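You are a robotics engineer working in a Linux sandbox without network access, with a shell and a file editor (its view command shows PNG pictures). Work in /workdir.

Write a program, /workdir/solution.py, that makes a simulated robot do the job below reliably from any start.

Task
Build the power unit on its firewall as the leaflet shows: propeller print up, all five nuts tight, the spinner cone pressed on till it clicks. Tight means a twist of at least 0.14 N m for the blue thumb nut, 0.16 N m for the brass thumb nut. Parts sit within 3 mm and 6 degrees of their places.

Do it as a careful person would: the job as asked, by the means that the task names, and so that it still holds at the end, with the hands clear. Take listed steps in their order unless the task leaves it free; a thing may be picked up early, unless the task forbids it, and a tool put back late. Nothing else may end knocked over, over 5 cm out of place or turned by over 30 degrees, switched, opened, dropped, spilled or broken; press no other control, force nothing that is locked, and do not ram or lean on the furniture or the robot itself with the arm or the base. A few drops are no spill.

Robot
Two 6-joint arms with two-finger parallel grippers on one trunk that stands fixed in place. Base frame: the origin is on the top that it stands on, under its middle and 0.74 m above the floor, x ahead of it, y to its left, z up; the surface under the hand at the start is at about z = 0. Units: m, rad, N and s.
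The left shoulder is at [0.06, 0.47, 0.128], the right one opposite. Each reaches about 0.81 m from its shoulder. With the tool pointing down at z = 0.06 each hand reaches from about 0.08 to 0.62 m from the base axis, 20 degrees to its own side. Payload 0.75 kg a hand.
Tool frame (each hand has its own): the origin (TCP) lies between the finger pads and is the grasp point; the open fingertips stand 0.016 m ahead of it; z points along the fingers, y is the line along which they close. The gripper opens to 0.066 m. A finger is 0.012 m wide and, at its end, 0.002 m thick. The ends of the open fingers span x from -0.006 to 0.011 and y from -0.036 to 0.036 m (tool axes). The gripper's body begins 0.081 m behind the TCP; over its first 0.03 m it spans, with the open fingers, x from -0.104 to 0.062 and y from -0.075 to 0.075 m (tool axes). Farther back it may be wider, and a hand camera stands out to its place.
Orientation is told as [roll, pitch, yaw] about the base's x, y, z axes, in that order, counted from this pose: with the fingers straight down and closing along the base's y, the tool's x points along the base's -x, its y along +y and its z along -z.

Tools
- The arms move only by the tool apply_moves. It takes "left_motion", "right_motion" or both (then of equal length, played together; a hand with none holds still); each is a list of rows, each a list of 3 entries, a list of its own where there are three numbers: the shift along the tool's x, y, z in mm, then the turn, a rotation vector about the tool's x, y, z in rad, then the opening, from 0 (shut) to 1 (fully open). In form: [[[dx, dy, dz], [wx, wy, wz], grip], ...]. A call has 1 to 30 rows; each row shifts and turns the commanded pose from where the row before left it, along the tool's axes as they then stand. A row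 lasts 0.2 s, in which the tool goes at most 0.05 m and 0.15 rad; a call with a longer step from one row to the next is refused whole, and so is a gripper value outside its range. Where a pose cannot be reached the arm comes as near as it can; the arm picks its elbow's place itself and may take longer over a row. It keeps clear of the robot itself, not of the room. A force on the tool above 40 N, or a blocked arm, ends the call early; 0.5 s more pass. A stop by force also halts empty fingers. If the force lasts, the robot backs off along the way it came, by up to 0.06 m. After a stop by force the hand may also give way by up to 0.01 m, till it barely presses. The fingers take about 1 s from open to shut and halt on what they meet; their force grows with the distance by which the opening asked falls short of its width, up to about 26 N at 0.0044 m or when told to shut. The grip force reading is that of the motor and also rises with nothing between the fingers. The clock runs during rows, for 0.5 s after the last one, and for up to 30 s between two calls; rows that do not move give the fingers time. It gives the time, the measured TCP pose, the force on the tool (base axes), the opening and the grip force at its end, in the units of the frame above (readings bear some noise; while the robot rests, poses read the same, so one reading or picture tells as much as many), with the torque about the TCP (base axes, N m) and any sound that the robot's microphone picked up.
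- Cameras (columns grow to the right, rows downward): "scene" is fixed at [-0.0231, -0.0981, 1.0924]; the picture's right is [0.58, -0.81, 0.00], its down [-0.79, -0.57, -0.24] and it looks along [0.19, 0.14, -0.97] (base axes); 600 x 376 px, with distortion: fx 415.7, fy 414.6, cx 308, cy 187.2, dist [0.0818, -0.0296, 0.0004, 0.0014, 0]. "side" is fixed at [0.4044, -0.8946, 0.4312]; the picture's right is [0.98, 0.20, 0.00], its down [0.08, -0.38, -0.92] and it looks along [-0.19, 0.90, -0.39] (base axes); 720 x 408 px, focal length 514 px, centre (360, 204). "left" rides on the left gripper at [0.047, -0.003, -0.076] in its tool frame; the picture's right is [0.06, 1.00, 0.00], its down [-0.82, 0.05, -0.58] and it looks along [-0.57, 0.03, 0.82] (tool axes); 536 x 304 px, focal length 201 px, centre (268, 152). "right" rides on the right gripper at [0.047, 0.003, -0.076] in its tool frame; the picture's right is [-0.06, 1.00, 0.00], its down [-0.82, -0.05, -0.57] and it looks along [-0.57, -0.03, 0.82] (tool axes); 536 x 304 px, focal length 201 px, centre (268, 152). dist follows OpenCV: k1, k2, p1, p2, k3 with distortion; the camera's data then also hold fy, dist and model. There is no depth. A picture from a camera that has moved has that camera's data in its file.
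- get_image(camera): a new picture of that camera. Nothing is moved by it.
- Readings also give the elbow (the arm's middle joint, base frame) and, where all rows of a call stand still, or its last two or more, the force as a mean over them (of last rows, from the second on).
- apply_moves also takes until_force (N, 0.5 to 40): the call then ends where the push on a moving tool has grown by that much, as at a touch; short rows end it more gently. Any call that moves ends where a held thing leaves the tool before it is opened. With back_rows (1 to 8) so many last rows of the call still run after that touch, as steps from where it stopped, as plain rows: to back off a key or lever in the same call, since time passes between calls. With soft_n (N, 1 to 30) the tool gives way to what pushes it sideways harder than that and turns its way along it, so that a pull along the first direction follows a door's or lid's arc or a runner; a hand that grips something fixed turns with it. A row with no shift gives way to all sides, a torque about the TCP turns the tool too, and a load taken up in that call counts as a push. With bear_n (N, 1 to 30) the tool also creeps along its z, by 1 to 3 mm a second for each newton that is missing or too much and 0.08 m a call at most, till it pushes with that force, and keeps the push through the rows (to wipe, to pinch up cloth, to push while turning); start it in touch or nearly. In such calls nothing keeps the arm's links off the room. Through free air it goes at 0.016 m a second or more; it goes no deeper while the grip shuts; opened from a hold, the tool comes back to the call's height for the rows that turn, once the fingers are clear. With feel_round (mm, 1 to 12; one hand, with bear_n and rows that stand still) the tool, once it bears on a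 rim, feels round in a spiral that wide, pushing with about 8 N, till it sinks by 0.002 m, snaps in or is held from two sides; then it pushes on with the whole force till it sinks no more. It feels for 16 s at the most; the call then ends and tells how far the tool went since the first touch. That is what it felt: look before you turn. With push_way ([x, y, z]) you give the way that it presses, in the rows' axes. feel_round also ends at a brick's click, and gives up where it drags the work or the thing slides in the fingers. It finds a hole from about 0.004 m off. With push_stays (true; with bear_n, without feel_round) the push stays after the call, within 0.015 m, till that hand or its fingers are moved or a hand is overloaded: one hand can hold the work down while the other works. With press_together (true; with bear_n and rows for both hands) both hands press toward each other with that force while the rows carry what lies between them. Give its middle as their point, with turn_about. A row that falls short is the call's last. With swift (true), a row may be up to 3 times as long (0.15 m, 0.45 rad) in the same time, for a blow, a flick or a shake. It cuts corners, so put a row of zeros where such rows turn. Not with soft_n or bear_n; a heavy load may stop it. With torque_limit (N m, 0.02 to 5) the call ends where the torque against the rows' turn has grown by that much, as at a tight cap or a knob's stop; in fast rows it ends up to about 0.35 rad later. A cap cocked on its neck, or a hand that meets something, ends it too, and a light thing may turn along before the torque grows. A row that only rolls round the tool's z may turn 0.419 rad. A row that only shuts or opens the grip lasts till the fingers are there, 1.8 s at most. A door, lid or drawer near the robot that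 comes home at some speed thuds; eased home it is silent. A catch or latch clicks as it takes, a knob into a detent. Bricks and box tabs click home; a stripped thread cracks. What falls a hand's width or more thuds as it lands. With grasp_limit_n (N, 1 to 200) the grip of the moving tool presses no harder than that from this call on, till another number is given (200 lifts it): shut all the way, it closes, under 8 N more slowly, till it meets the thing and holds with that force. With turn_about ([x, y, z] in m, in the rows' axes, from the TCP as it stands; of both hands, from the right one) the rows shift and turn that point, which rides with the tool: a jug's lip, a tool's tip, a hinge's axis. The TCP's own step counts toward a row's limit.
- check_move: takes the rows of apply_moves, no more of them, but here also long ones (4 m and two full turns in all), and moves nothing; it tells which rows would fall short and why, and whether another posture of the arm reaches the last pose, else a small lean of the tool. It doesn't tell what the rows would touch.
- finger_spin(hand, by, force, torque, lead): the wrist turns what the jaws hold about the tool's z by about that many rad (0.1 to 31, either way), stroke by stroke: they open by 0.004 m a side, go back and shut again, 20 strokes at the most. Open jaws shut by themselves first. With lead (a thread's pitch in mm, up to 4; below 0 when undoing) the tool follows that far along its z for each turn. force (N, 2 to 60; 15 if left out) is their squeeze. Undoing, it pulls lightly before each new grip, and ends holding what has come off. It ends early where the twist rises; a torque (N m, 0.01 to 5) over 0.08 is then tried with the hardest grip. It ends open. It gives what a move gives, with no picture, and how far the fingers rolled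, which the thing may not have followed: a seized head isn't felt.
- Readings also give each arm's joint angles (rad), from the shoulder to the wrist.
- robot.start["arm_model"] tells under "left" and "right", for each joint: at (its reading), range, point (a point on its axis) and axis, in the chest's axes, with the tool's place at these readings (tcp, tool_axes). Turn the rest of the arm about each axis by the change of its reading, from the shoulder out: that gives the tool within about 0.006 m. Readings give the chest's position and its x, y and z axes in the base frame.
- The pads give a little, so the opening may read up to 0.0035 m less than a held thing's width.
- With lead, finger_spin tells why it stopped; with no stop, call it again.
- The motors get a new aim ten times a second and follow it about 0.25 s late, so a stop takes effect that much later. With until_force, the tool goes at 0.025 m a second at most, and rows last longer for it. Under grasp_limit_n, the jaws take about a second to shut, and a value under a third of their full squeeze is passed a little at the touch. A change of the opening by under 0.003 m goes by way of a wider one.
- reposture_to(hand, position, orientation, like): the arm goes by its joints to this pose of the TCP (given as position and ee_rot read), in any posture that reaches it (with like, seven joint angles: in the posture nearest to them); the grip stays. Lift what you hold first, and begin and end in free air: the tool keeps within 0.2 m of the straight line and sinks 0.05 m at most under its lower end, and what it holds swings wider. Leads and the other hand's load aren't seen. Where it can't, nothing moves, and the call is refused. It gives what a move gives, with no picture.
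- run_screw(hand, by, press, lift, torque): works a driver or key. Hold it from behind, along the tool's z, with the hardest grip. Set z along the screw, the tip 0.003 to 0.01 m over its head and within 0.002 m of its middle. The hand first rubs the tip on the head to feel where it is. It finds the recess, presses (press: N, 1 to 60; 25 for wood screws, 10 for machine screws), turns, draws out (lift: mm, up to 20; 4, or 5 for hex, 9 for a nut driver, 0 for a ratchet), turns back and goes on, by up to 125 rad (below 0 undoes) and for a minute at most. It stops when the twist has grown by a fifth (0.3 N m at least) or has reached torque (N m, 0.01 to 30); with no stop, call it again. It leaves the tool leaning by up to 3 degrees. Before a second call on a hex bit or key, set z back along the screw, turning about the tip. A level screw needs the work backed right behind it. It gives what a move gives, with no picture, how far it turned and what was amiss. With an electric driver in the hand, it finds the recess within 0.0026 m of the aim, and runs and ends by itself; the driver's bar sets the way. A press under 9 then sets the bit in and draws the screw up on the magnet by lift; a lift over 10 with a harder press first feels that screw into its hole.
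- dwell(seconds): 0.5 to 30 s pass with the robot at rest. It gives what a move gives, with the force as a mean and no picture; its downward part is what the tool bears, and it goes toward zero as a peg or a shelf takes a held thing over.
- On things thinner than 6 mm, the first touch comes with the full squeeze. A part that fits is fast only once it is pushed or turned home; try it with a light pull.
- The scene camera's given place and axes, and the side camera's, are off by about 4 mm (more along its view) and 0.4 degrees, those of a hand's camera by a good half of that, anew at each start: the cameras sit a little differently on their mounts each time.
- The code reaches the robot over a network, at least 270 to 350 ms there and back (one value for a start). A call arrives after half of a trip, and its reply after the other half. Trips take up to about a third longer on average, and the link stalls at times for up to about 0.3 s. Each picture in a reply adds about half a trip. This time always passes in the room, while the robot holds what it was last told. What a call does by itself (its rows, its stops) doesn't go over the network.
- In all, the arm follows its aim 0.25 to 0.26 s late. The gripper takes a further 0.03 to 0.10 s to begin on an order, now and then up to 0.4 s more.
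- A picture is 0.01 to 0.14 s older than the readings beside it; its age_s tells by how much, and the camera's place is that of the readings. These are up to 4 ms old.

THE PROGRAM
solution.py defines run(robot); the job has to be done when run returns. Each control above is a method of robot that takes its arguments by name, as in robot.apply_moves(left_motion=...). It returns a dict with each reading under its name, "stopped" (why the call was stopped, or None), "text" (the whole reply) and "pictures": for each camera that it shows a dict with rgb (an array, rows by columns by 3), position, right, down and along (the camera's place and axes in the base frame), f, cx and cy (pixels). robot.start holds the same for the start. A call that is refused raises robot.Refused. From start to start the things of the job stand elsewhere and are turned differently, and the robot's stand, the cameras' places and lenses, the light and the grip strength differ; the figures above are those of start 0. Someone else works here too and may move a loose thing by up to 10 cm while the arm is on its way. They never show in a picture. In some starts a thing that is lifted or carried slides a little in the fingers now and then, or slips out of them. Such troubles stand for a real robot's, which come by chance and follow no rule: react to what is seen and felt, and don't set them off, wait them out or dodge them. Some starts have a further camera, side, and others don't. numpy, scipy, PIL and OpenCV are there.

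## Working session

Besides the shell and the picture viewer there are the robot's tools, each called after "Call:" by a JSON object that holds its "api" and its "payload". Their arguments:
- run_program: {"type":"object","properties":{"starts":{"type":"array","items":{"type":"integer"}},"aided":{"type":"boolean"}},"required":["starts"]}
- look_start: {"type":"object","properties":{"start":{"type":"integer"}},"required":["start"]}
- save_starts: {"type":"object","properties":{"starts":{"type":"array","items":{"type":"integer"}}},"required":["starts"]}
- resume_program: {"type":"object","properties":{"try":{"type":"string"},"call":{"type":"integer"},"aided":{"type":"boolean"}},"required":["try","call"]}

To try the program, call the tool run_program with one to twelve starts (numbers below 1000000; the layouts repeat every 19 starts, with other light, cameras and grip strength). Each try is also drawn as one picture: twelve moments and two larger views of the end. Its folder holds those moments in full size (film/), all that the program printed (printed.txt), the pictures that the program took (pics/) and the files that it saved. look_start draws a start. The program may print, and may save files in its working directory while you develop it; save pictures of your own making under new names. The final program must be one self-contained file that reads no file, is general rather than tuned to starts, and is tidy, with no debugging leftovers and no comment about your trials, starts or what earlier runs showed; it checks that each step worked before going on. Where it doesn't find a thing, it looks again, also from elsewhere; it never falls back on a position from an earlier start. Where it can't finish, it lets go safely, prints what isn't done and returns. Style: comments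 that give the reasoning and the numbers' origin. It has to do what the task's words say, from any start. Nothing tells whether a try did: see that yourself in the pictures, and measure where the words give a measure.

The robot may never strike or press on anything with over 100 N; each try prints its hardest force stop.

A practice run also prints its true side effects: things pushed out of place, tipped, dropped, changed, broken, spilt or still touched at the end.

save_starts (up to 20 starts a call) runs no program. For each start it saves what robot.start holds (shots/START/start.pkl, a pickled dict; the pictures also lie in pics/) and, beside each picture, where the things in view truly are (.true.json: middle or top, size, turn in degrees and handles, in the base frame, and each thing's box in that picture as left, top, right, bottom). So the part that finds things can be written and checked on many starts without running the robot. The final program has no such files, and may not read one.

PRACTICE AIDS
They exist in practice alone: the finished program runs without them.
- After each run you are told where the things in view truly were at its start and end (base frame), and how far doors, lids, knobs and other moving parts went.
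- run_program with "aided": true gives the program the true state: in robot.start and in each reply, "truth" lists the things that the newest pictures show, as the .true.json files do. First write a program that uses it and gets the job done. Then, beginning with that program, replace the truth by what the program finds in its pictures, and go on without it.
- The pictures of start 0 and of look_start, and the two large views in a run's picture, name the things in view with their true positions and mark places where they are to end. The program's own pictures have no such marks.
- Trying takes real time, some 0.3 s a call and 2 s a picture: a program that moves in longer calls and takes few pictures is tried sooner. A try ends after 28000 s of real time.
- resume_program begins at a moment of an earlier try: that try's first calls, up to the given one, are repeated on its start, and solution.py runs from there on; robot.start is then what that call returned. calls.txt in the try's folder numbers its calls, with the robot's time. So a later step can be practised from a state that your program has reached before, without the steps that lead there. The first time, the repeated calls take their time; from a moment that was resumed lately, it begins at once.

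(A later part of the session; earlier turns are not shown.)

View /workdir/v/scene0.png

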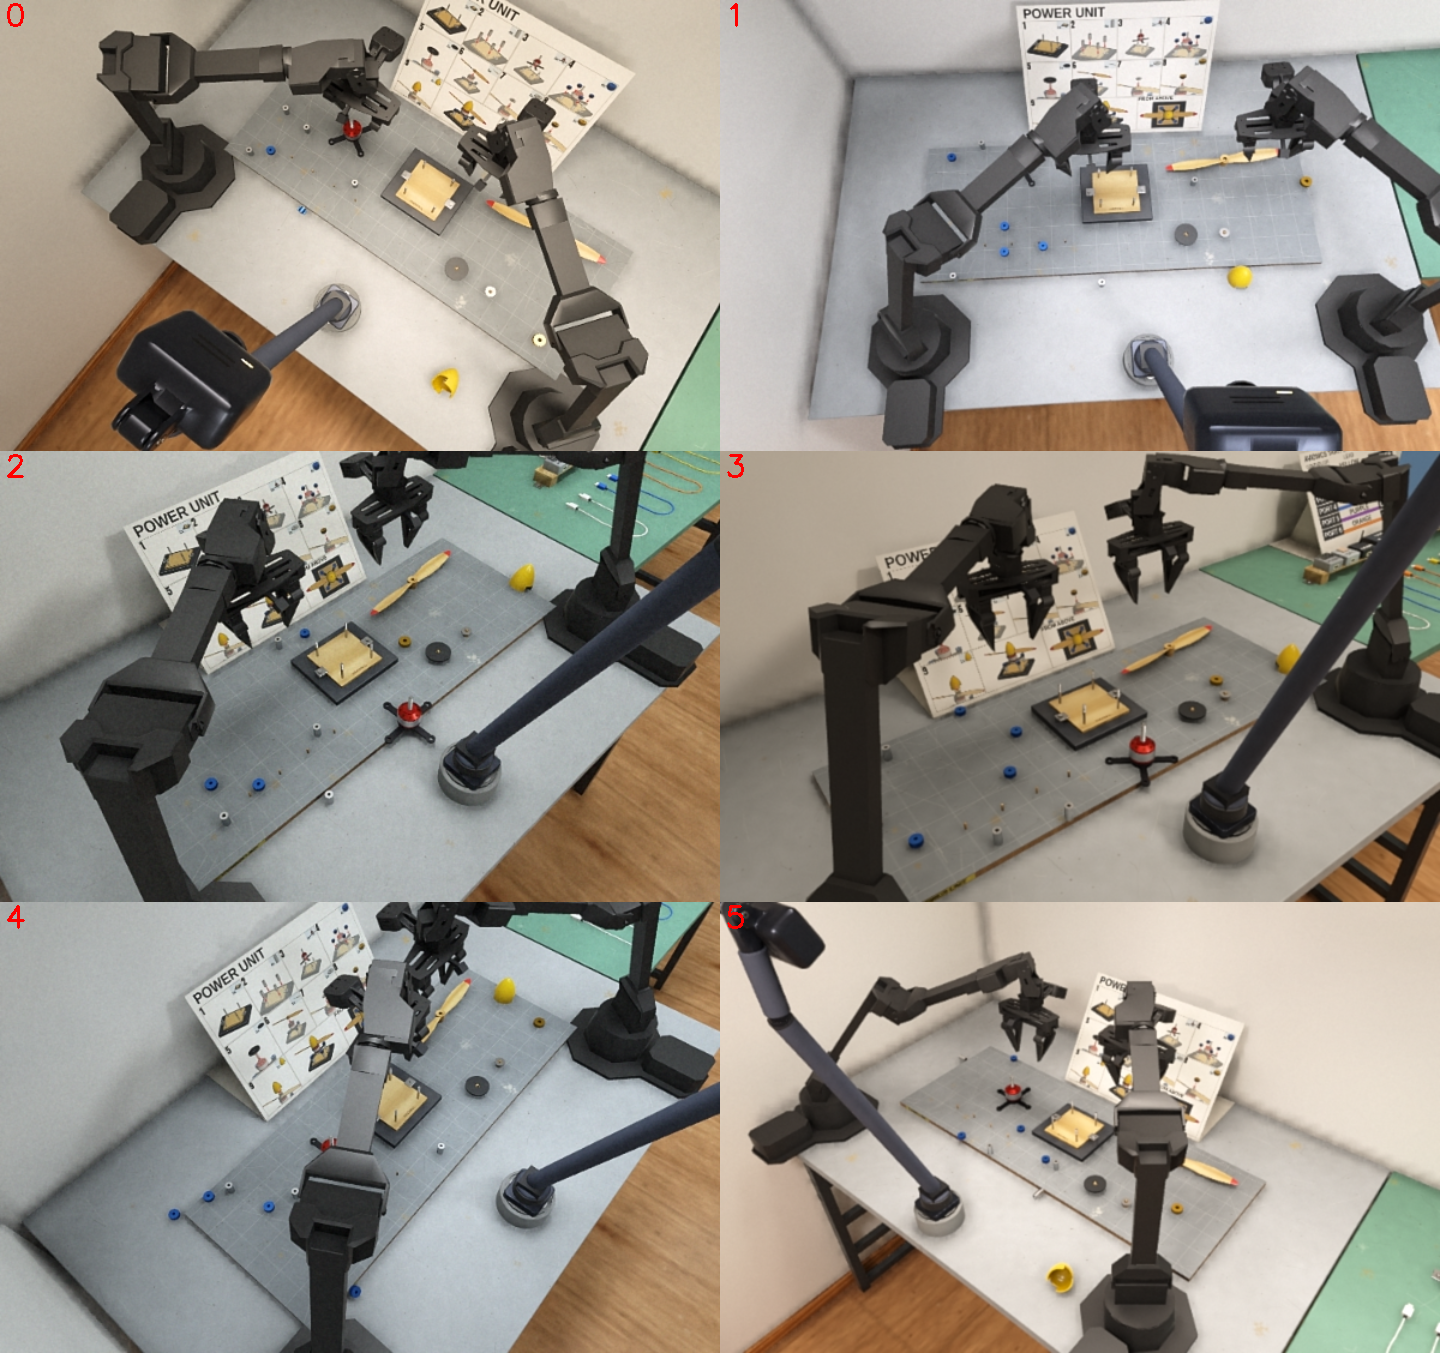

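```bash
cd /workdir; python3 -c "
import json,glob
for s in range(19):
    seen={}
    for c in ['scene','side','left','right']:
        for t in json.load(open(f'shots/{s}/pics/000_{c}.true.json'))['things']:
            seen[(t['name'],tuple(t['centre']))]=t
    print('== start',s)
    for k in sorted(seen):
        t=seen[k]; print('  %-26s'%t['name'],t['centre'],'yaw',t['yaw'],'tilt',t['tilt'], {a:b for a,b in t.items() if a not in ('name','centre','yaw','tilt','size','box','foot_top_z')} or '')
"
```

```text
== start 0
  blue thumb nut             [0.13, 0.196, 0.01] yaw 91.0 tilt 90 
  blue thumb nut             [0.201, 0.338, 0.018] yaw -13.0 tilt 0 
  blue thumb nut             [0.427, 0.242, 0.018] yaw -144.0 tilt 0 
  blue thumb nut             [0.436, 0.349, 0.018] yaw 168.0 tilt 0 
  brass thumb nut            [0.191, -0.38, 0.018] yaw 14.0 tilt 0 
  electric motor             [0.345, 0.21, 0.051] yaw -168.0 tilt 0 
  firewall stand             [0.327, -0.01, 0.044] yaw -90.0 tilt 0 
  motor spacer               [0.17, 0.372, 0.025] yaw 148.0 tilt 0 
  motor spacer               [0.246, 0.132, 0.025] yaw 102.0 tilt 0 
  motor spacer               [0.29, 0.3, 0.025] yaw 58.0 tilt 0 
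  motor spacer               [0.3, 0.368, 0.025] yaw -179.0 tilt 0 
  power unit project board   [0.307, -0.01, 0.014] yaw -90.0 tilt 0 
  propeller washer           [0.217, -0.245, 0.024] yaw -90.0 tilt 0 
  spinner backplate          [0.217, -0.16, 0.024] yaw -90.0 tilt 0 
  spinner cone               [0.017, -0.271, 0.019] yaw 56.0 tilt 118 
  wooden propeller           [0.397, -0.27, 0.028] yaw -84.0 tilt 0 
== start 1
  blue thumb nut             [0.248, 0.296, 0.018] yaw -20.0 tilt 0 
  blue thumb nut             [0.257, 0.21, 0.018] yaw 113.0 tilt 0 
  blue thumb nut             [0.309, 0.296, 0.018] yaw -145.0 tilt 0 
  blue thumb nut             [0.491, 0.422, 0.018] yaw 153.0 tilt 0 
  brass thumb nut            [0.383, -0.399, 0.018] yaw -74.0 tilt 0 
  electric motor             [0.462, 0.259, 0.051] yaw 163.0 tilt 0 
  firewall stand             [0.377, 0.04, 0.044] yaw -90.0 tilt 0 
  motor spacer               [0.167, 0.084, 0.013] yaw -137.0 tilt 0 
  motor spacer               [0.195, 0.402, 0.025] yaw 95.0 tilt 0 
  motor spacer               [0.395, -0.143, 0.025] yaw 50.0 tilt 0 
  motor spacer               [0.519, 0.35, 0.025] yaw -106.0 tilt 0 
  power unit project board   [0.357, 0.04, 0.014] yaw -90.0 tilt 0 
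  propeller washer           [0.267, -0.195, 0.024] yaw -90.0 tilt 0 
  spinner backplate          [0.267, -0.11, 0.024] yaw -90.0 tilt 0 
  spinner cone               [0.167, -0.218, 0.028] yaw -2.0 tilt 0 
  wooden propeller           [0.447, -0.22, 0.028] yaw -84.0 tilt 0 
== start 2
  blue thumb nut             [0.22, 0.27, 0.018] yaw 136.0 tilt 0 
  blue thumb nut             [0.274, 0.326, 0.018] yaw -35.0 tilt 0 
  blue thumb nut             [0.43, 0.259, 0.018] yaw 93.0 tilt 0 
  blue thumb nut             [0.44, 0.0, 0.018] yaw -51.0 tilt 0 
  brass thumb nut            [0.284, -0.134, 0.018] yaw 29.0 tilt 0 
  electric motor             [0.143, -0.003, 0.051] yaw -132.0 tilt 0 
  firewall stand             [0.327, -0.01, 0.044] yaw -90.0 tilt 0 
  motor spacer               [0.126, 0.198, 0.013] yaw -66.0 tilt 0 
  motor spacer               [0.204, 0.343, 0.025] yaw 140.0 tilt 0 
  motor spacer               [0.235, 0.134, 0.025] yaw -46.0 tilt 0 
  motor spacer               [0.45, 0.058, 0.025] yaw 57.0 tilt 0 
  power unit project board   [0.307, -0.01, 0.014] yaw -90.0 tilt 0 
  propeller washer           [0.217, -0.245, 0.024] yaw -90.0 tilt 0 
  spinner backplate          [0.217, -0.16, 0.024] yaw -90.0 tilt 0 
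  spinner cone               [0.236, -0.458, 0.035] yaw -7.0 tilt 18 
  wooden propeller           [0.397, -0.27, 0.028] yaw -84.0 tilt 0 
== start 3
  blue thumb nut             [0.232, 0.357, 0.018] yaw -74.0 tilt 0 
  blue thumb nut             [0.274, 0.184, 0.018] yaw 8.0 tilt 0 
  blue thumb nut             [0.356, 0.124, 0.018] yaw -73.0 tilt 0 
  blue thumb nut             [0.467, 0.175, 0.018] yaw -70.0 tilt 0 
  brass thumb nut            [0.262, -0.269, 0.018] yaw 96.0 tilt 0 
  electric motor             [0.177, -0.007, 0.051] yaw 11.0 tilt 0 
  firewall stand             [0.327, -0.01, 0.044] yaw -90.0 tilt 0 
  motor spacer               [0.146, 0.159, 0.025] yaw -66.0 tilt 0 
  motor spacer               [0.167, 0.265, 0.025] yaw 176.0 tilt 0 
  motor spacer               [0.297, 0.387, 0.025] yaw -163.0 tilt 0 
  motor spacer               [0.428, 0.323, 0.025] yaw -157.0 tilt 0 
  power unit project board   [0.307, -0.01, 0.014] yaw -90.0 tilt 0 
  propeller washer           [0.217, -0.245, 0.024] yaw -90.0 tilt 0 
  spinner backplate          [0.217, -0.16, 0.024] yaw -90.0 tilt 0 
  spinner cone               [0.217, -0.426, 0.04] yaw -127.0 tilt 0 
  wooden propeller           [0.397, -0.27, 0.028] yaw -84.0 tilt 0 
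== start 4
  blue thumb nut             [0.133, 0.334, 0.009] yaw -15.0 tilt 48 
  blue thumb nut             [0.357, 0.321, 0.018] yaw 16.0 tilt 0 
  blue thumb nut             [0.459, 0.379, 0.018] yaw -179.0 tilt 0 
  blue thumb nut             [0.486, 0.443, 0.006] yaw -56.0 tilt 0 
  brass thumb nut            [0.213, -0.4, 0.018] yaw 12.0 tilt 0 
  electric motor             [0.341, 0.16, 0.051] yaw -44.0 tilt 0 
  firewall stand             [0.327, -0.01, 0.044] yaw -90.0 tilt 0 
  motor spacer               [0.184, 0.015, 0.025] yaw -98.0 tilt 0 
  motor spacer               [0.265, 0.312, 0.025] yaw -88.0 tilt 0 
  motor spacer               [0.335, 0.271, 0.025] yaw -128.0 tilt 0 
  motor spacer               [0.439, 0.342, 0.025] yaw -146.0 tilt 0 
  power unit project board   [0.307, -0.01, 0.014] yaw -90.0 tilt 0 
  propeller washer           [0.217, -0.245, 0.024] yaw -90.0 tilt 0 
  spinner backplate          [0.217, -0.16, 0.024] yaw -90.0 tilt 0 
  spinner cone               [0.324, -0.427, 0.04] yaw -158.0 tilt 0 
  wooden propeller           [0.397, -0.27, 0.028] yaw -84.0 tilt 0 
== start 5
  blue thumb nut             [0.195, 0.146, 0.018] yaw -119.0 tilt 0 
  blue thumb nut             [0.26, -0.069, 0.018] yaw -141.0 tilt 0 
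  blue thumb nut             [0.303, 0.051, 0.018] yaw -108.0 tilt 0 
  blue thumb nut             [0.511, 0.274, 0.018] yaw -19.0 tilt 0 
  brass thumb nut            [0.322, -0.39, 0.018] yaw -31.0 tilt 0 
  electric motor             [0.382, 0.151, 0.051] yaw 133.0 tilt 0 
  firewall stand             [0.377, -0.06, 0.044] yaw -90.0 tilt 0 
  motor spacer               [0.178, -0.119, 0.006] yaw 90.0 tilt 90 
  motor spacer               [0.201, 0.054, 0.025] yaw -71.0 tilt 0 
  motor spacer               [0.257, -0.104, 0.025] yaw -163.0 tilt 0 
  motor spacer               [0.433, 0.403, 0.007] yaw 180.0 tilt 90 
  power unit project board   [0.357, -0.06, 0.014] yaw -90.0 tilt 0 
  propeller washer           [0.267, -0.295, 0.024] yaw -90.0 tilt 0 
  spinner backplate          [0.267, -0.21, 0.024] yaw -90.0 tilt 0 
  spinner cone               [0.045, -0.302, 0.019] yaw -35.0 tilt 118 
  wooden propeller           [0.447, -0.32, 0.028] yaw -84.0 tilt 0 
== start 6
  blue thumb nut             [0.277, 0.3, 0.018] yaw 18.0 tilt 0 
  blue thumb nut             [0.413, 0.439, 0.009] yaw -151.0 tilt 48 
  blue thumb nut             [0.414, 0.297, 0.018] yaw 82.0 tilt 0 
  blue thumb nut             [0.432, 0.365, 0.018] yaw -131.0 tilt 0 
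  brass thumb nut            [0.168, -0.36, 0.018] yaw 124.0 tilt 0 
  electric motor             [0.114, 0.047, 0.047] yaw -71.0 tilt 9 
  firewall stand             [0.327, -0.01, 0.044] yaw -90.0 tilt 0 
  motor spacer               [0.157, 0.19, 0.025] yaw 18.0 tilt 0 
  motor spacer               [0.187, 0.283, 0.025] yaw 142.0 tilt 0 
  motor spacer               [0.279, 0.137, 0.025] yaw 81.0 tilt 0 
  motor spacer               [0.378, 0.443, 0.013] yaw -123.0 tilt 0 
  power unit project board   [0.307, -0.01, 0.014] yaw -90.0 tilt 0 
  propeller washer           [0.217, -0.245, 0.024] yaw -90.0 tilt 0 
  spinner backplate          [0.217, -0.16, 0.024] yaw -90.0 tilt 0 
  spinner cone               [0.147, -0.221, 0.04] yaw 1.0 tilt 0 
  wooden propeller           [0.397, -0.27, 0.028] yaw -84.0 tilt 0 
== start 7
  blue thumb nut             [0.167, 0.289, 0.006] yaw -177.0 tilt 0 
  blue thumb nut             [0.214, 0.242, 0.018] yaw 173.0 tilt 0 
  blue thumb nut             [0.237, 0.163, 0.018] yaw 138.0 tilt 0 
  blue thumb nut             [0.297, 0.428, 0.018] yaw 131.0 tilt 0 
  brass thumb nut            [0.361, -0.146, 0.018] yaw 15.0 tilt 0 
  electric motor             [0.455, 0.221, 0.051] yaw -68.0 tilt 0 
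  firewall stand             [0.377, 0.04, 0.044] yaw -90.0 tilt 0 
  motor spacer               [0.239, -0.027, 0.025] yaw 178.0 tilt 0 
  motor spacer               [0.3, 0.233, 0.025] yaw 125.0 tilt 0 
  motor spacer               [0.345, 0.224, 0.025] yaw 95.0 tilt 0 
  motor spacer               [0.475, -0.032, 0.025] yaw 65.0 tilt 0 
  power unit project board   [0.357, 0.04, 0.014] yaw -90.0 tilt 0 
  propeller washer           [0.267, -0.195, 0.024] yaw -90.0 tilt 0 
  spinner backplate          [0.267, -0.11, 0.024] yaw -90.0 tilt 0 
  spinner cone               [0.248, -0.255, 0.04] yaw -151.0 tilt 0 
  wooden propeller           [0.447, -0.22, 0.028] yaw -84.0 tilt 0 
== start 8
  blue thumb nut             [0.193, 0.103, 0.018] yaw 91.0 tilt 0 
  blue thumb nut             [0.272, 0.358, 0.018] yaw -152.0 tilt 0 
  blue thumb nut             [0.282, 0.204, 0.018] yaw -101.0 tilt 0 
  blue thumb nut             [0.411, 0.396, 0.018] yaw -55.0 tilt 0 
  brass thumb nut            [0.341, -0.246, 0.018] yaw 99.0 tilt 0 
  electric motor             [0.411, 0.201, 0.051] yaw -74.0 tilt 0 
  firewall stand             [0.327, -0.01, 0.044] yaw -90.0 tilt 0 
  motor spacer               [0.148, 0.279, 0.025] yaw -151.0 tilt 0 
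  motor spacer               [0.2, 0.008, 0.025] yaw 157.0 tilt 0 
  motor spacer               [0.201, 0.383, 0.025] yaw 170.0 tilt 0 
  motor spacer               [0.206, 0.277, 0.025] yaw 85.0 tilt 0 
  power unit project board   [0.307, -0.01, 0.014] yaw -90.0 tilt 0 
  propeller washer           [0.217, -0.245, 0.024] yaw -90.0 tilt 0 
  spinner backplate          [0.217, -0.16, 0.024] yaw -90.0 tilt 0 
  spinner cone               [0.193, -0.432, 0.04] yaw -13.0 tilt 0 
  wooden propeller           [0.397, -0.27, 0.028] yaw -84.0 tilt 0 
== start 9
  blue thumb nut             [0.329, 0.348, 0.018] yaw 142.0 tilt 0 
  blue thumb nut             [0.381, 0.27, 0.018] yaw 119.0 tilt 0 
  blue thumb nut             [0.416, 0.329, 0.018] yaw 50.0 tilt 0 
  blue thumb nut             [0.511, 0.249, 0.018] yaw 168.0 tilt 0 
  brass thumb nut            [0.25, -0.055, 0.018] yaw 80.0 tilt 0 
  electric motor             [0.162, 0.053, 0.047] yaw 124.0 tilt 8 
  firewall stand             [0.377, -0.06, 0.044] yaw -90.0 tilt 0 
  motor spacer               [0.256, -0.007, 0.025] yaw -64.0 tilt 0 
  motor spacer               [0.335, -0.178, 0.025] yaw -143.0 tilt 0 
  motor spacer               [0.441, 0.176, 0.025] yaw -109.0 tilt 0 
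  motor spacer               [0.518, 0.306, 0.025] yaw -76.0 tilt 0 
  power unit project board   [0.357, -0.06, 0.014] yaw -90.0 tilt 0 
  propeller washer           [0.267, -0.295, 0.024] yaw -90.0 tilt 0 
  spinner backplate          [0.267, -0.21, 0.024] yaw -90.0 tilt 0 
  spinner cone               [0.265, -0.502, 0.035] yaw -11.0 tilt 18 
  wooden propeller           [0.447, -0.32, 0.028] yaw -84.0 tilt 0 
== start 10
  blue thumb nut             [0.143, 0.253, 0.018] yaw -77.0 tilt 0 
  blue thumb nut             [0.286, 0.211, 0.018] yaw 37.0 tilt 0 
  blue thumb nut             [0.399, 0.478, 0.018] yaw -41.0 tilt 0 
  blue thumb nut             [0.485, 0.405, 0.01] yaw -92.0 tilt 90 
  brass thumb nut            [0.382, -0.461, 0.006] yaw 137.0 tilt 0 
  electric motor             [0.35, 0.313, 0.051] yaw -83.0 tilt 0 
  firewall stand             [0.327, 0.04, 0.044] yaw -90.0 tilt 0 
  motor spacer               [0.18, 0.276, 0.025] yaw -64.0 tilt 0 
  motor spacer               [0.201, 0.385, 0.025] yaw -32.0 tilt 0 
  motor spacer               [0.353, 0.41, 0.025] yaw -95.0 tilt 0 
  motor spacer               [0.455, 0.256, 0.025] yaw 88.0 tilt 0 
  power unit project board   [0.307, 0.04, 0.014] yaw -90.0 tilt 0 
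  propeller washer           [0.217, -0.195, 0.024] yaw -90.0 tilt 0 
  spinner backplate          [0.217, -0.11, 0.024] yaw -90.0 tilt 0 
  spinner cone               [0.001, -0.142, 0.019] yaw -62.0 tilt 118 
  wooden propeller           [0.397, -0.22, 0.028] yaw -84.0 tilt 0 
== start 11
  blue thumb nut             [0.219, 0.416, 0.018] yaw -128.0 tilt 0 
  blue thumb nut             [0.24, 0.183, 0.018] yaw 64.0 tilt 0 
  blue thumb nut             [0.276, 0.233, 0.018] yaw -17.0 tilt 0 
  blue thumb nut             [0.513, 0.35, 0.006] yaw -12.0 tilt 0 
  brass thumb nut            [0.24, -0.241, 0.018] yaw 78.0 tilt 0 
  electric motor             [0.468, 0.46, 0.051] yaw -20.0 tilt 0 
  firewall stand             [0.327, 0.04, 0.044] yaw -90.0 tilt 0 
  motor spacer               [0.165, 0.268, 0.025] yaw -17.0 tilt 0 
  motor spacer               [0.246, 0.367, 0.025] yaw 110.0 tilt 0 
  motor spacer               [0.369, 0.375, 0.025] yaw -149.0 tilt 0 
  motor spacer               [0.388, 0.216, 0.025] yaw -137.0 tilt 0 
  power unit project board   [0.307, 0.04, 0.014] yaw -90.0 tilt 0 
  propeller washer           [0.217, -0.195, 0.024] yaw -90.0 tilt 0 
  spinner backplate          [0.217, -0.11, 0.024] yaw -90.0 tilt 0 
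  spinner cone               [0.322, -0.312, 0.04] yaw -77.0 tilt 0 
  wooden propeller           [0.397, -0.22, 0.028] yaw -84.0 tilt 0 
== start 12
  blue thumb nut             [0.167, 0.267, 0.006] yaw -157.0 tilt 180 
  blue thumb nut             [0.239, 0.335, 0.018] yaw 54.0 tilt 0 
  blue thumb nut             [0.487, 0.273, 0.018] yaw 16.0 tilt 0 
  blue thumb nut             [0.551, 0.348, 0.006] yaw 20.0 tilt 0 
  brass thumb nut            [0.356, -0.303, 0.018] yaw -141.0 tilt 0 
  electric motor             [0.463, 0.141, 0.051] yaw 144.0 tilt 0 
  firewall stand             [0.377, -0.06, 0.044] yaw -90.0 tilt 0 
  motor spacer               [0.204, 0.116, 0.025] yaw 115.0 tilt 0 
  motor spacer               [0.218, -0.244, 0.025] yaw -102.0 tilt 0 
  motor spacer               [0.261, 0.001, 0.025] yaw -177.0 tilt 0 
  motor spacer               [0.475, 0.006, 0.025] yaw 108.0 tilt 0 
  power unit project board   [0.357, -0.06, 0.014] yaw -90.0 tilt 0 
  propeller washer           [0.267, -0.295, 0.024] yaw -90.0 tilt 0 
  spinner backplate          [0.267, -0.21, 0.024] yaw -90.0 tilt 0 
  spinner cone               [0.271, -0.487, 0.04] yaw -85.0 tilt 0 
  wooden propeller           [0.447, -0.32, 0.028] yaw -84.0 tilt 0 
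== start 13
  blue thumb nut             [0.183, 0.189, 0.009] yaw -86.0 tilt 48 
  blue thumb nut             [0.417, 0.404, 0.018] yaw -4.0 tilt 0 
  blue thumb nut             [0.485, 0.223, 0.018] yaw -153.0 tilt 0 
  blue thumb nut             [0.532, 0.414, 0.009] yaw -168.0 tilt 31 
  brass thumb nut            [0.362, -0.167, 0.018] yaw 129.0 tilt 0 
  electric motor             [0.271, 0.498, 0.051] yaw 37.0 tilt 0 
  firewall stand             [0.377, 0.09, 0.044] yaw -90.0 tilt 0 
  motor spacer               [0.211, 0.231, 0.025] yaw 46.0 tilt 0 
  motor spacer               [0.377, -0.059, 0.025] yaw 95.0 tilt 0 
  motor spacer               [0.405, 0.318, 0.025] yaw -166.0 tilt 0 
  motor spacer               [0.52, 0.326, 0.025] yaw -96.0 tilt 0 
  power unit project board   [0.357, 0.09, 0.014] yaw -90.0 tilt 0 
  propeller washer           [0.267, -0.145, 0.024] yaw -90.0 tilt 0 
  spinner backplate          [0.267, -0.06, 0.024] yaw -90.0 tilt 0 
  spinner cone               [0.067, -0.068, 0.019] yaw -4.0 tilt 119 
  wooden propeller           [0.447, -0.17, 0.028] yaw -84.0 tilt 0 
== start 14
  blue thumb nut             [0.209, 0.2, 0.018] yaw 158.0 tilt 0 
  blue thumb nut             [0.347, 0.233, 0.018] yaw -8.0 tilt 0 
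  blue thumb nut             [0.396, 0.18, 0.018] yaw 177.0 tilt 0 
  blue thumb nut             [0.473, 0.399, 0.018] yaw -26.0 tilt 0 
  brass thumb nut            [0.357, -0.217, 0.018] yaw 35.0 tilt 0 
  electric motor             [0.231, 0.031, 0.051] yaw -16.0 tilt 0 
  firewall stand             [0.377, -0.01, 0.044] yaw -90.0 tilt 0 
  motor spacer               [0.196, -0.067, 0.025] yaw 180.0 tilt 0 
  motor spacer               [0.216, 0.139, 0.025] yaw 109.0 tilt 0 
  motor spacer               [0.29, 0.386, 0.025] yaw -148.0 tilt 0 
  motor spacer               [0.306, 0.174, 0.025] yaw 36.0 tilt 0 
  power unit project board   [0.357, -0.01, 0.014] yaw -90.0 tilt 0 
  propeller washer           [0.267, -0.245, 0.024] yaw -90.0 tilt 0 
  spinner backplate          [0.267, -0.16, 0.024] yaw -90.0 tilt 0 
  spinner cone               [0.276, -0.445, 0.04] yaw -60.0 tilt 0 
  wooden propeller           [0.447, -0.27, 0.028] yaw -84.0 tilt 0 
== start 15
  blue thumb nut             [0.231, 0.419, 0.018] yaw 156.0 tilt 0 
  blue thumb nut             [0.307, 0.281, 0.018] yaw 94.0 tilt 0 
  blue thumb nut             [0.406, 0.371, 0.018] yaw -43.0 tilt 0 
  blue thumb nut             [0.472, 0.104, 0.018] yaw 96.0 tilt 0 
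  brass thumb nut            [0.352, -0.044, 0.018] yaw -176.0 tilt 0 
  electric motor             [0.479, 0.238, 0.051] yaw 7.0 tilt 0 
  firewall stand             [0.377, 0.09, 0.044] yaw -90.0 tilt 0 
  motor spacer               [0.173, 0.214, 0.006] yaw 90.0 tilt 90 
  motor spacer               [0.184, 0.353, 0.013] yaw -46.0 tilt 0 
  motor spacer               [0.244, 0.382, 0.025] yaw -101.0 tilt 0 
  motor spacer               [0.52, 0.124, 0.025] yaw -152.0 tilt 0 
  power unit project board   [0.357, 0.09, 0.014] yaw -90.0 tilt 0 
  propeller washer           [0.267, -0.145, 0.024] yaw -90.0 tilt 0 
  spinner backplate          [0.267, -0.06, 0.024] yaw -90.0 tilt 0 
  spinner cone               [0.362, -0.156, 0.04] yaw 168.0 tilt 0 
  wooden propeller           [0.447, -0.17, 0.028] yaw -84.0 tilt 0 
== start 16
  blue thumb nut             [0.175, 0.255, 0.018] yaw 84.0 tilt 0 
  blue thumb nut             [0.196, 0.186, 0.018] yaw -130.0 tilt 0 
  blue thumb nut             [0.255, 0.268, 0.018] yaw -107.0 tilt 0 
  blue thumb nut             [0.483, 0.393, 0.006] yaw -177.0 tilt 0 
  brass thumb nut            [0.322, -0.215, 0.018] yaw 140.0 tilt 0 
  electric motor             [0.463, 0.272, 0.051] yaw 170.0 tilt 0 
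  firewall stand             [0.327, -0.01, 0.044] yaw -90.0 tilt 0 
  motor spacer               [0.12, 0.104, 0.013] yaw -90.0 tilt 0 
  motor spacer               [0.131, -0.212, 0.013] yaw -128.0 tilt 0 
  motor spacer               [0.132, -0.032, 0.013] yaw 8.0 tilt 0 
  motor spacer               [0.311, 0.427, 0.025] yaw -114.0 tilt 0 
  power unit project board   [0.307, -0.01, 0.014] yaw -90.0 tilt 0 
  propeller washer           [0.217, -0.245, 0.024] yaw -90.0 tilt 0 
  spinner backplate          [0.217, -0.16, 0.024] yaw -90.0 tilt 0 
  spinner cone               [0.382, -0.571, 0.019] yaw 104.0 tilt 116 
  wooden propeller           [0.397, -0.27, 0.028] yaw -84.0 tilt 0 
== start 17
  blue thumb nut             [0.227, 0.227, 0.018] yaw -137.0 tilt 0 
  blue thumb nut             [0.248, 0.096, 0.018] yaw 85.0 tilt 0 
  blue thumb nut             [0.269, 0.019, 0.018] yaw -39.0 tilt 0 
  blue thumb nut             [0.287, 0.135, 0.018] yaw 54.0 tilt 0 
  brass thumb nut            [0.219, -0.087, 0.018] yaw 133.0 tilt 0 
  electric motor             [0.252, 0.344, 0.051] yaw 2.0 tilt 0 
  firewall stand             [0.377, -0.06, 0.044] yaw -90.0 tilt 0 
  motor spacer               [0.237, -0.037, 0.025] yaw 93.0 tilt 0 
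  motor spacer               [0.344, 0.313, 0.025] yaw 8.0 tilt 0 
  motor spacer               [0.359, -0.222, 0.025] yaw 137.0 tilt 0 
  motor spacer               [0.501, 0.296, 0.025] yaw 165.0 tilt 0 
  power unit project board   [0.357, -0.06, 0.014] yaw -90.0 tilt 0 
  propeller washer           [0.267, -0.295, 0.024] yaw -90.0 tilt 0 
  spinner backplate          [0.267, -0.21, 0.024] yaw -90.0 tilt 0 
  spinner cone               [0.237, -0.457, 0.04] yaw -73.0 tilt 0 
  wooden propeller           [0.447, -0.32, 0.028] yaw -84.0 tilt 0 
== start 18
  blue thumb nut             [0.308, 0.069, 0.018] yaw 30.0 tilt 0 
  blue thumb nut             [0.334, 0.336, 0.018] yaw 138.0 tilt 0 
  blue thumb nut             [0.384, 0.322, 0.018] yaw -82.0 tilt 0 
  blue thumb nut             [0.47, 0.372, 0.018] yaw -101.0 tilt 0 
  brass thumb nut            [0.207, -0.337, 0.018] yaw 178.0 tilt 0 
  electric motor             [0.201, 0.061, 0.051] yaw 175.0 tilt 0 
  firewall stand             [0.377, -0.06, 0.044] yaw -90.0 tilt 0 
  motor spacer               [0.182, -0.012, 0.013] yaw -135.0 tilt 0 
  motor spacer               [0.193, -0.224, 0.025] yaw 176.0 tilt 0 
  motor spacer               [0.193, -0.125, 0.025] yaw 176.0 tilt 0 
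  motor spacer               [0.31, 0.144, 0.025] yaw 100.0 tilt 0 
  power unit project board   [0.357, -0.06, 0.014] yaw -90.0 tilt 0 
  propeller washer           [0.267, -0.295, 0.024] yaw -90.0 tilt 0 
  spinner backplate          [0.267, -0.21, 0.024] yaw -90.0 tilt 0 
  spinner cone               [0.302, -0.414, 0.04] yaw 111.0 tilt 0 
  wooden propeller           [0.447, -0.32, 0.028] yaw -84.0 tilt 0 
```

View /workdir/v/scene1.png

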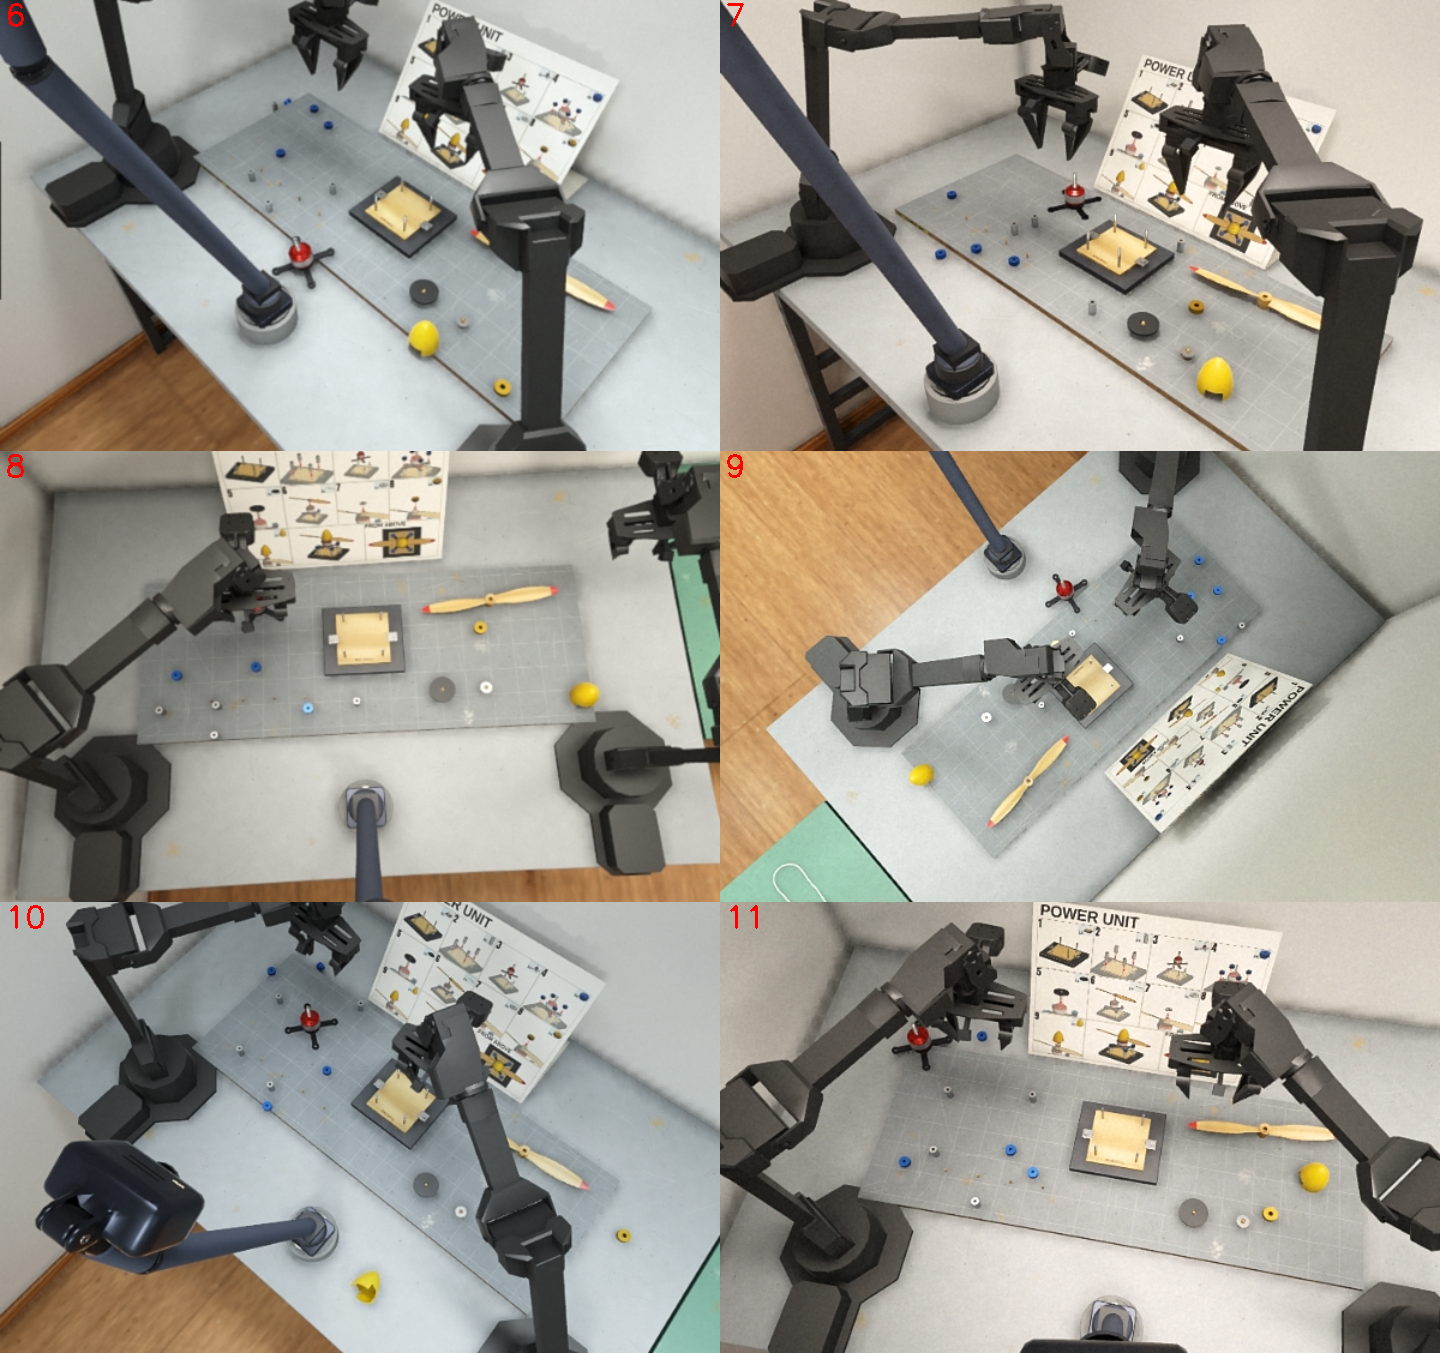

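View /workdir/v/scene2.png

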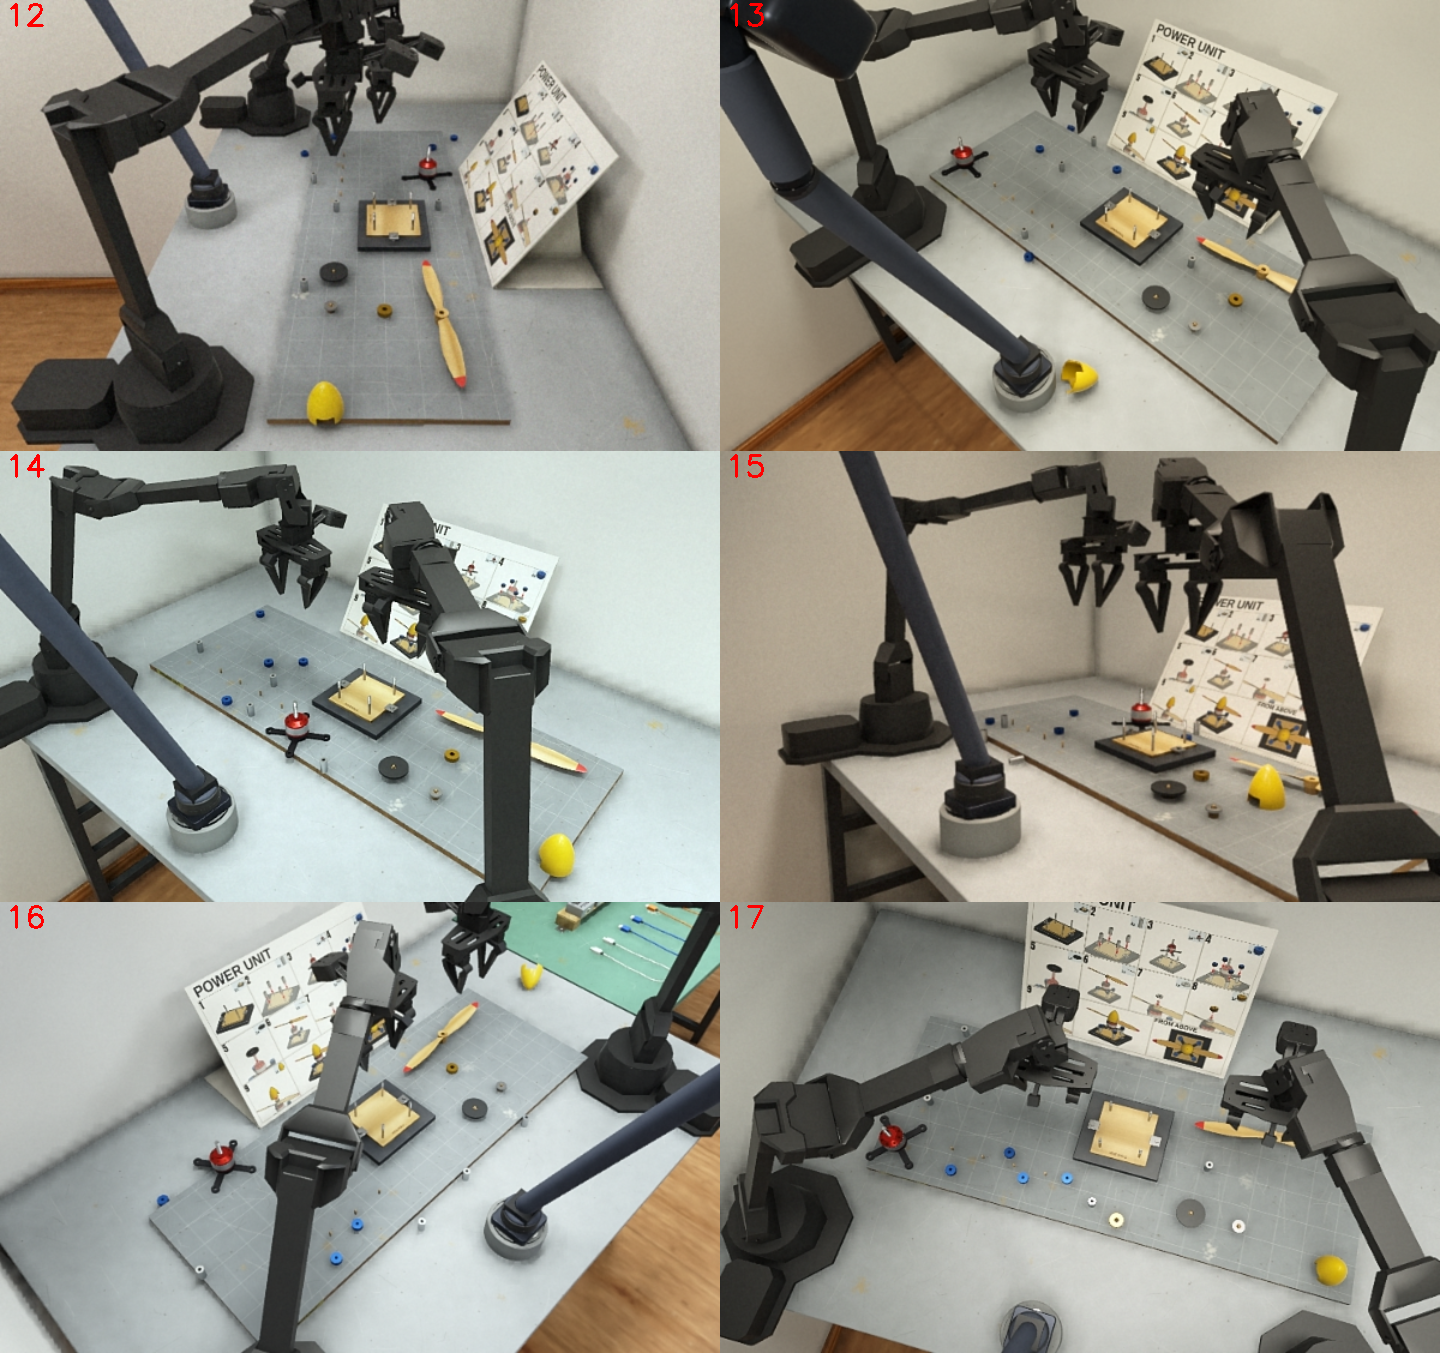

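```bash
cd /workdir; cat > solution.py <<'EOF'
import numpy as np, os, time, pickle
from scipy.spatial.transform import Rotation as Rot
R0=np.diag([-1.,1,-1])
def pose(r,h):
    return np.array(r[h+'_position']), Rot.from_euler('xyz',r[h+'_ee_rot']).as_matrix()@R0
def rows(p,R,p1,R1,g,step=0.04,astep=0.13):
    w=Rot.from_matrix(R.T@R1).as_rotvec()
    n=max(1,int(np.ceil(max(np.linalg.norm(p1-p)/step,np.linalg.norm(w)/astep))))
    out=[]
    for i in range(n):
        Ri=R@Rot.from_rotvec(w*i/n).as_matrix()
        out.append([list(Ri.T@(p1-p)/n*1000),list(w/n),g])
    return out
def run(robot):
    print(os.getcwd(), os.listdir('.'), [a for a in dir(robot) if not a.startswith('_')])
    print(robot.start.keys())
    print(robot.start.get('truth'))
    r=robot.start
    cmd={h:pose(r,h) for h in ('left','right')}
    def go(h,p,R,g=1):
        t=time.time()
        r=robot.apply_moves(**{h+'_motion':rows(*cmd[h],np.array(p),R,g)})
        cmd[h]=(np.array(p),R)
        print('go',h,p,'->',r[h+'_position'],r[h+'_ee_rot'],r[h+'_force'],r['t'],r['stopped'],list(r['pictures']),round(time.time()-t,2))
        return r
    def pic(c):
        t=time.time()
        r=robot.get_image(camera=c)
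        print('pic',list(r.keys()),list(r['pictures']),round(time.time()-t,2), r.get('t'))
        return r
    Rz=lambda a:Rot.from_euler('z',a,degrees=True).as_matrix()
    Ry=lambda a:Rot.from_euler('y',a,degrees=True).as_matrix()
    r=go('right',[0.35,-0.3,0.25],R0); print(r['text'])
    for i in range(3):
        r=robot.apply_moves(right_motion=[[[0,0,0],[0,0,0],1]]); print(r['right_position'],r['t'])
    print(robot.check_move(right_motion=[[[0,0,100],[0,0,0],1]]))
    r=go('left',[0.40,0.08,0.22],Ry(-30)@R0); r=pic('left'); print(r['text'])
    r=go('left',[0.52,0.09,0.2],Ry(-35)@R0); pic('left')
    r=go('left',[0.52,-0.05,0.2],Ry(-35)@R0); pic('left')
    r=go('left',[0.46,-0.05,0.13],Ry(-25)@R0); pic('left')
    r=go('left',[0.46,0.09,0.13],Ry(-25)@R0); pic('left')
    r=go('left',[0.33,-0.01,0.16],R0); pic('left')
    r=go('left',[0.33,-0.01,0.11],R0); pic('left')
    r=go('left',[0.33,0.21,0.15],R0); pic('left')
    r=go('right',[0.40,-0.27,0.07],R0); pic('right')
    r=go('right',[0.22,-0.2,0.07],R0); pic('right')
    r=go('right',[0.22,-0.2,0.14],R0)
    r=go('right',[0.02,-0.27,0.12],R0); pic('right')
    pic('scene');pic('side')
    open('out.txt','w').write('hi')
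EOF
```

```text
(no output)
```

Call:
{"api": "run_program", "payload": {"starts": [0], "aided": true}}

```text
start 0: the program ran to its end; ended at 30 s after 30 calls; force stops 0; side effects: none; picture: runs/002_start0/film.png
truly, at the start (base frame, m): motor spacer middle [0.246, 0.132, 0.025], turned 102.0 degrees; motor spacer middle [0.29, 0.3, 0.025], turned 58.0 degrees; motor spacer middle [0.3, 0.368, 0.025], turned -179.0 degrees; motor spacer middle [0.17, 0.372, 0.025], turned 148.0 degrees; electric motor middle [0.345, 0.21, 0.051], turned -168.0 degrees; spinner backplate middle [0.217, -0.16, 0.024], turned -90.0 degrees; wooden propeller middle [0.397, -0.27, 0.028], turned -84.0 degrees; propeller washer middle [0.217, -0.245, 0.024], turned -90.0 degrees; blue thumb nut middle [0.13, 0.196, 0.01], turned 91.0 degrees; blue thumb nut middle [0.201, 0.338, 0.018], turned -13.0 degrees; blue thumb nut middle [0.436, 0.349, 0.018], turned 168.0 degrees; blue thumb nut middle [0.427, 0.242, 0.018], turned -144.0 degrees; brass thumb nut middle [0.191, -0.38, 0.018], turned 14.0 degrees; spinner cone middle [0.017, -0.271, 0.019], turned 56.0 degrees; firewall stand middle [0.327, -0.01, 0.044], turned -90.0 degrees; power unit project board middle [0.307, -0.01, 0.014], turned -90.0 degrees
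truly, at the end (base frame, m): motor spacer middle [0.246, 0.132, 0.025], turned 102.0 degrees; motor spacer middle [0.29, 0.3, 0.025], turned 58.0 degrees; motor spacer middle [0.3, 0.368, 0.025], turned -179.0 degrees; motor spacer middle [0.17, 0.372, 0.025], turned 148.0 degrees; electric motor middle [0.345, 0.21, 0.051], turned -168.0 degrees; spinner backplate middle [0.217, -0.16, 0.024], turned -90.0 degrees; wooden propeller middle [0.397, -0.27, 0.028], turned -84.0 degrees; propeller washer middle [0.217, -0.245, 0.024], turned -90.0 degrees; blue thumb nut middle [0.13, 0.196, 0.01], turned 91.0 degrees; blue thumb nut middle [0.201, 0.338, 0.018], turned -13.0 degrees; blue thumb nut middle [0.436, 0.349, 0.018], turned 168.0 degrees; blue thumb nut middle [0.427, 0.242, 0.018], turned -144.0 degrees; brass thumb nut middle [0.191, -0.38, 0.018], turned 14.0 degrees; spinner cone middle [0.017, -0.271, 0.019], turned 56.0 degrees; firewall stand middle [0.327, -0.01, 0.044], turned -90.0 degrees; power unit project board middle [0.307, -0.01, 0.014], turned -90.0 degrees
]}, {'name': 'power unit project board', 'centre': [0.307, -0.01, 0.014], 'size': [0.88, 0.33, 0.028], 'yaw': -90.0, 'tilt': 0, 'foot_top_z': [0.0, 0.028]}], 'pictures': {}}
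go left [0.4, 0.08, 0.22] -> [0.3983, 0.0836, 0.2201] [0.009, -0.513, -0.005] [-5.1, 10.5, -2.9] 6.8 None [] 1.98
pic ['stopped', 'text', 'taken', 'truth', 'pictures'] ['left'] 1.76 None
taken
go left [0.52, 0.09, 0.2] -> [0.5158, 0.0901, 0.1987] [0.005, -0.601, -0.002] [-9.2, 10.4, -3.1] 8.8 None [] 1.53
pic ['stopped', 'text', 'taken', 'truth', 'pictures'] ['left'] 1.09 None
go left [0.52, -0.05, 0.2] -> [0.5196, 0.0325, 0.2001] [0.002, -0.609, 0.0] [-4.9, 5.3, -0.8] 10.5 None [] 1.37
pic ['stopped', 'text', 'taken', 'truth', 'pictures'] ['left'] 1.08 None
go left [0.46, -0.05, 0.13] -> [0.4612, 0.0325, 0.1118] [0.028, -0.419, -0.007] [9.9, -14.6, 2.1] 12.4 None [] 1.56
pic ['stopped', 'text', 'taken', 'truth', 'pictures'] ['left'] 1.73 None
go left [0.46, 0.09, 0.13] -> [0.4574, 0.17, 0.1183] [0.01, -0.419, 0.002] [7.5, -7.7, 1.3] 14.4 None [] 1.57
pic ['stopped', 'text', 'taken', 'truth', 'pictures'] ['left'] 1.09 None
go left [0.33, -0.01, 0.16] -> [0.3276, 0.0762, 0.16] [-0.004, -0.004, 0.002] [-6.6, 10.2, -3.9] 16.8 None [] 1.93
pic ['stopped', 'text', 'taken', 'truth', 'pictures'] ['left'] 1.16 None
go left [0.33, -0.01, 0.11] -> [0.3296, 0.0725, 0.1173] [-0.009, -0.007, 0.002] [1.7, -1.9, 3.7] 18.4 None [] 1.22
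pic ['stopped', 'text', 'taken', 'truth', 'pictures'] ['left'] 1.9 None
go left [0.33, 0.21, 0.15] -> [0.3303, 0.2896, 0.1461] [-0.003, 0.006, 0.002] [6.4, -4.5, 0.9] 20.8 None [] 2.17
pic ['stopped', 'text', 'taken', 'truth', 'pictures'] ['left'] 1.06 None
go right [0.4, -0.27, 0.07] -> [0.3999, -0.2685, 0.0785] [0.014, -0.01, 0.0] [2.1, 0.9, 3.6] 23.0 None [] 2.08
pic ['stopped', 'text', 'taken', 'truth', 'pictures'] ['right'] 1.18 None
go right [0.22, -0.2, 0.07] -> [0.2215, -0.1993, 0.0665] [-0.01, 0.005, -0.003] [4.0, 7.7, -1.2] 25.2 None [] 1.72
pic ['stopped', 'text', 'taken', 'truth', 'pictures'] ['right'] 1.54 None
go right [0.22, -0.2, 0.14] -> [0.2178, -0.2033, 0.1315] [-0.016, 0.008, -0.002] [-0.5, 0.3, -5.7] 26.8 None [] 1.15
go right [0.02, -0.27, 0.12] -> [0.0225, -0.27, 0.1178] [-0.005, -0.014, -0.005] [-1.2, 7.0, 2.1] 28.8 None [] 1.53
pic ['stopped', 'text', 'taken', 'truth', 'pictures'] ['right'] 0.92 None
pic ['stopped', 'text', 'taken', 'truth', 'pictures'] ['scene'] 1.26 None
pic ['stopped', 'text', 'taken', 'truth', 'pictures'] ['side'] 1.19 None
```

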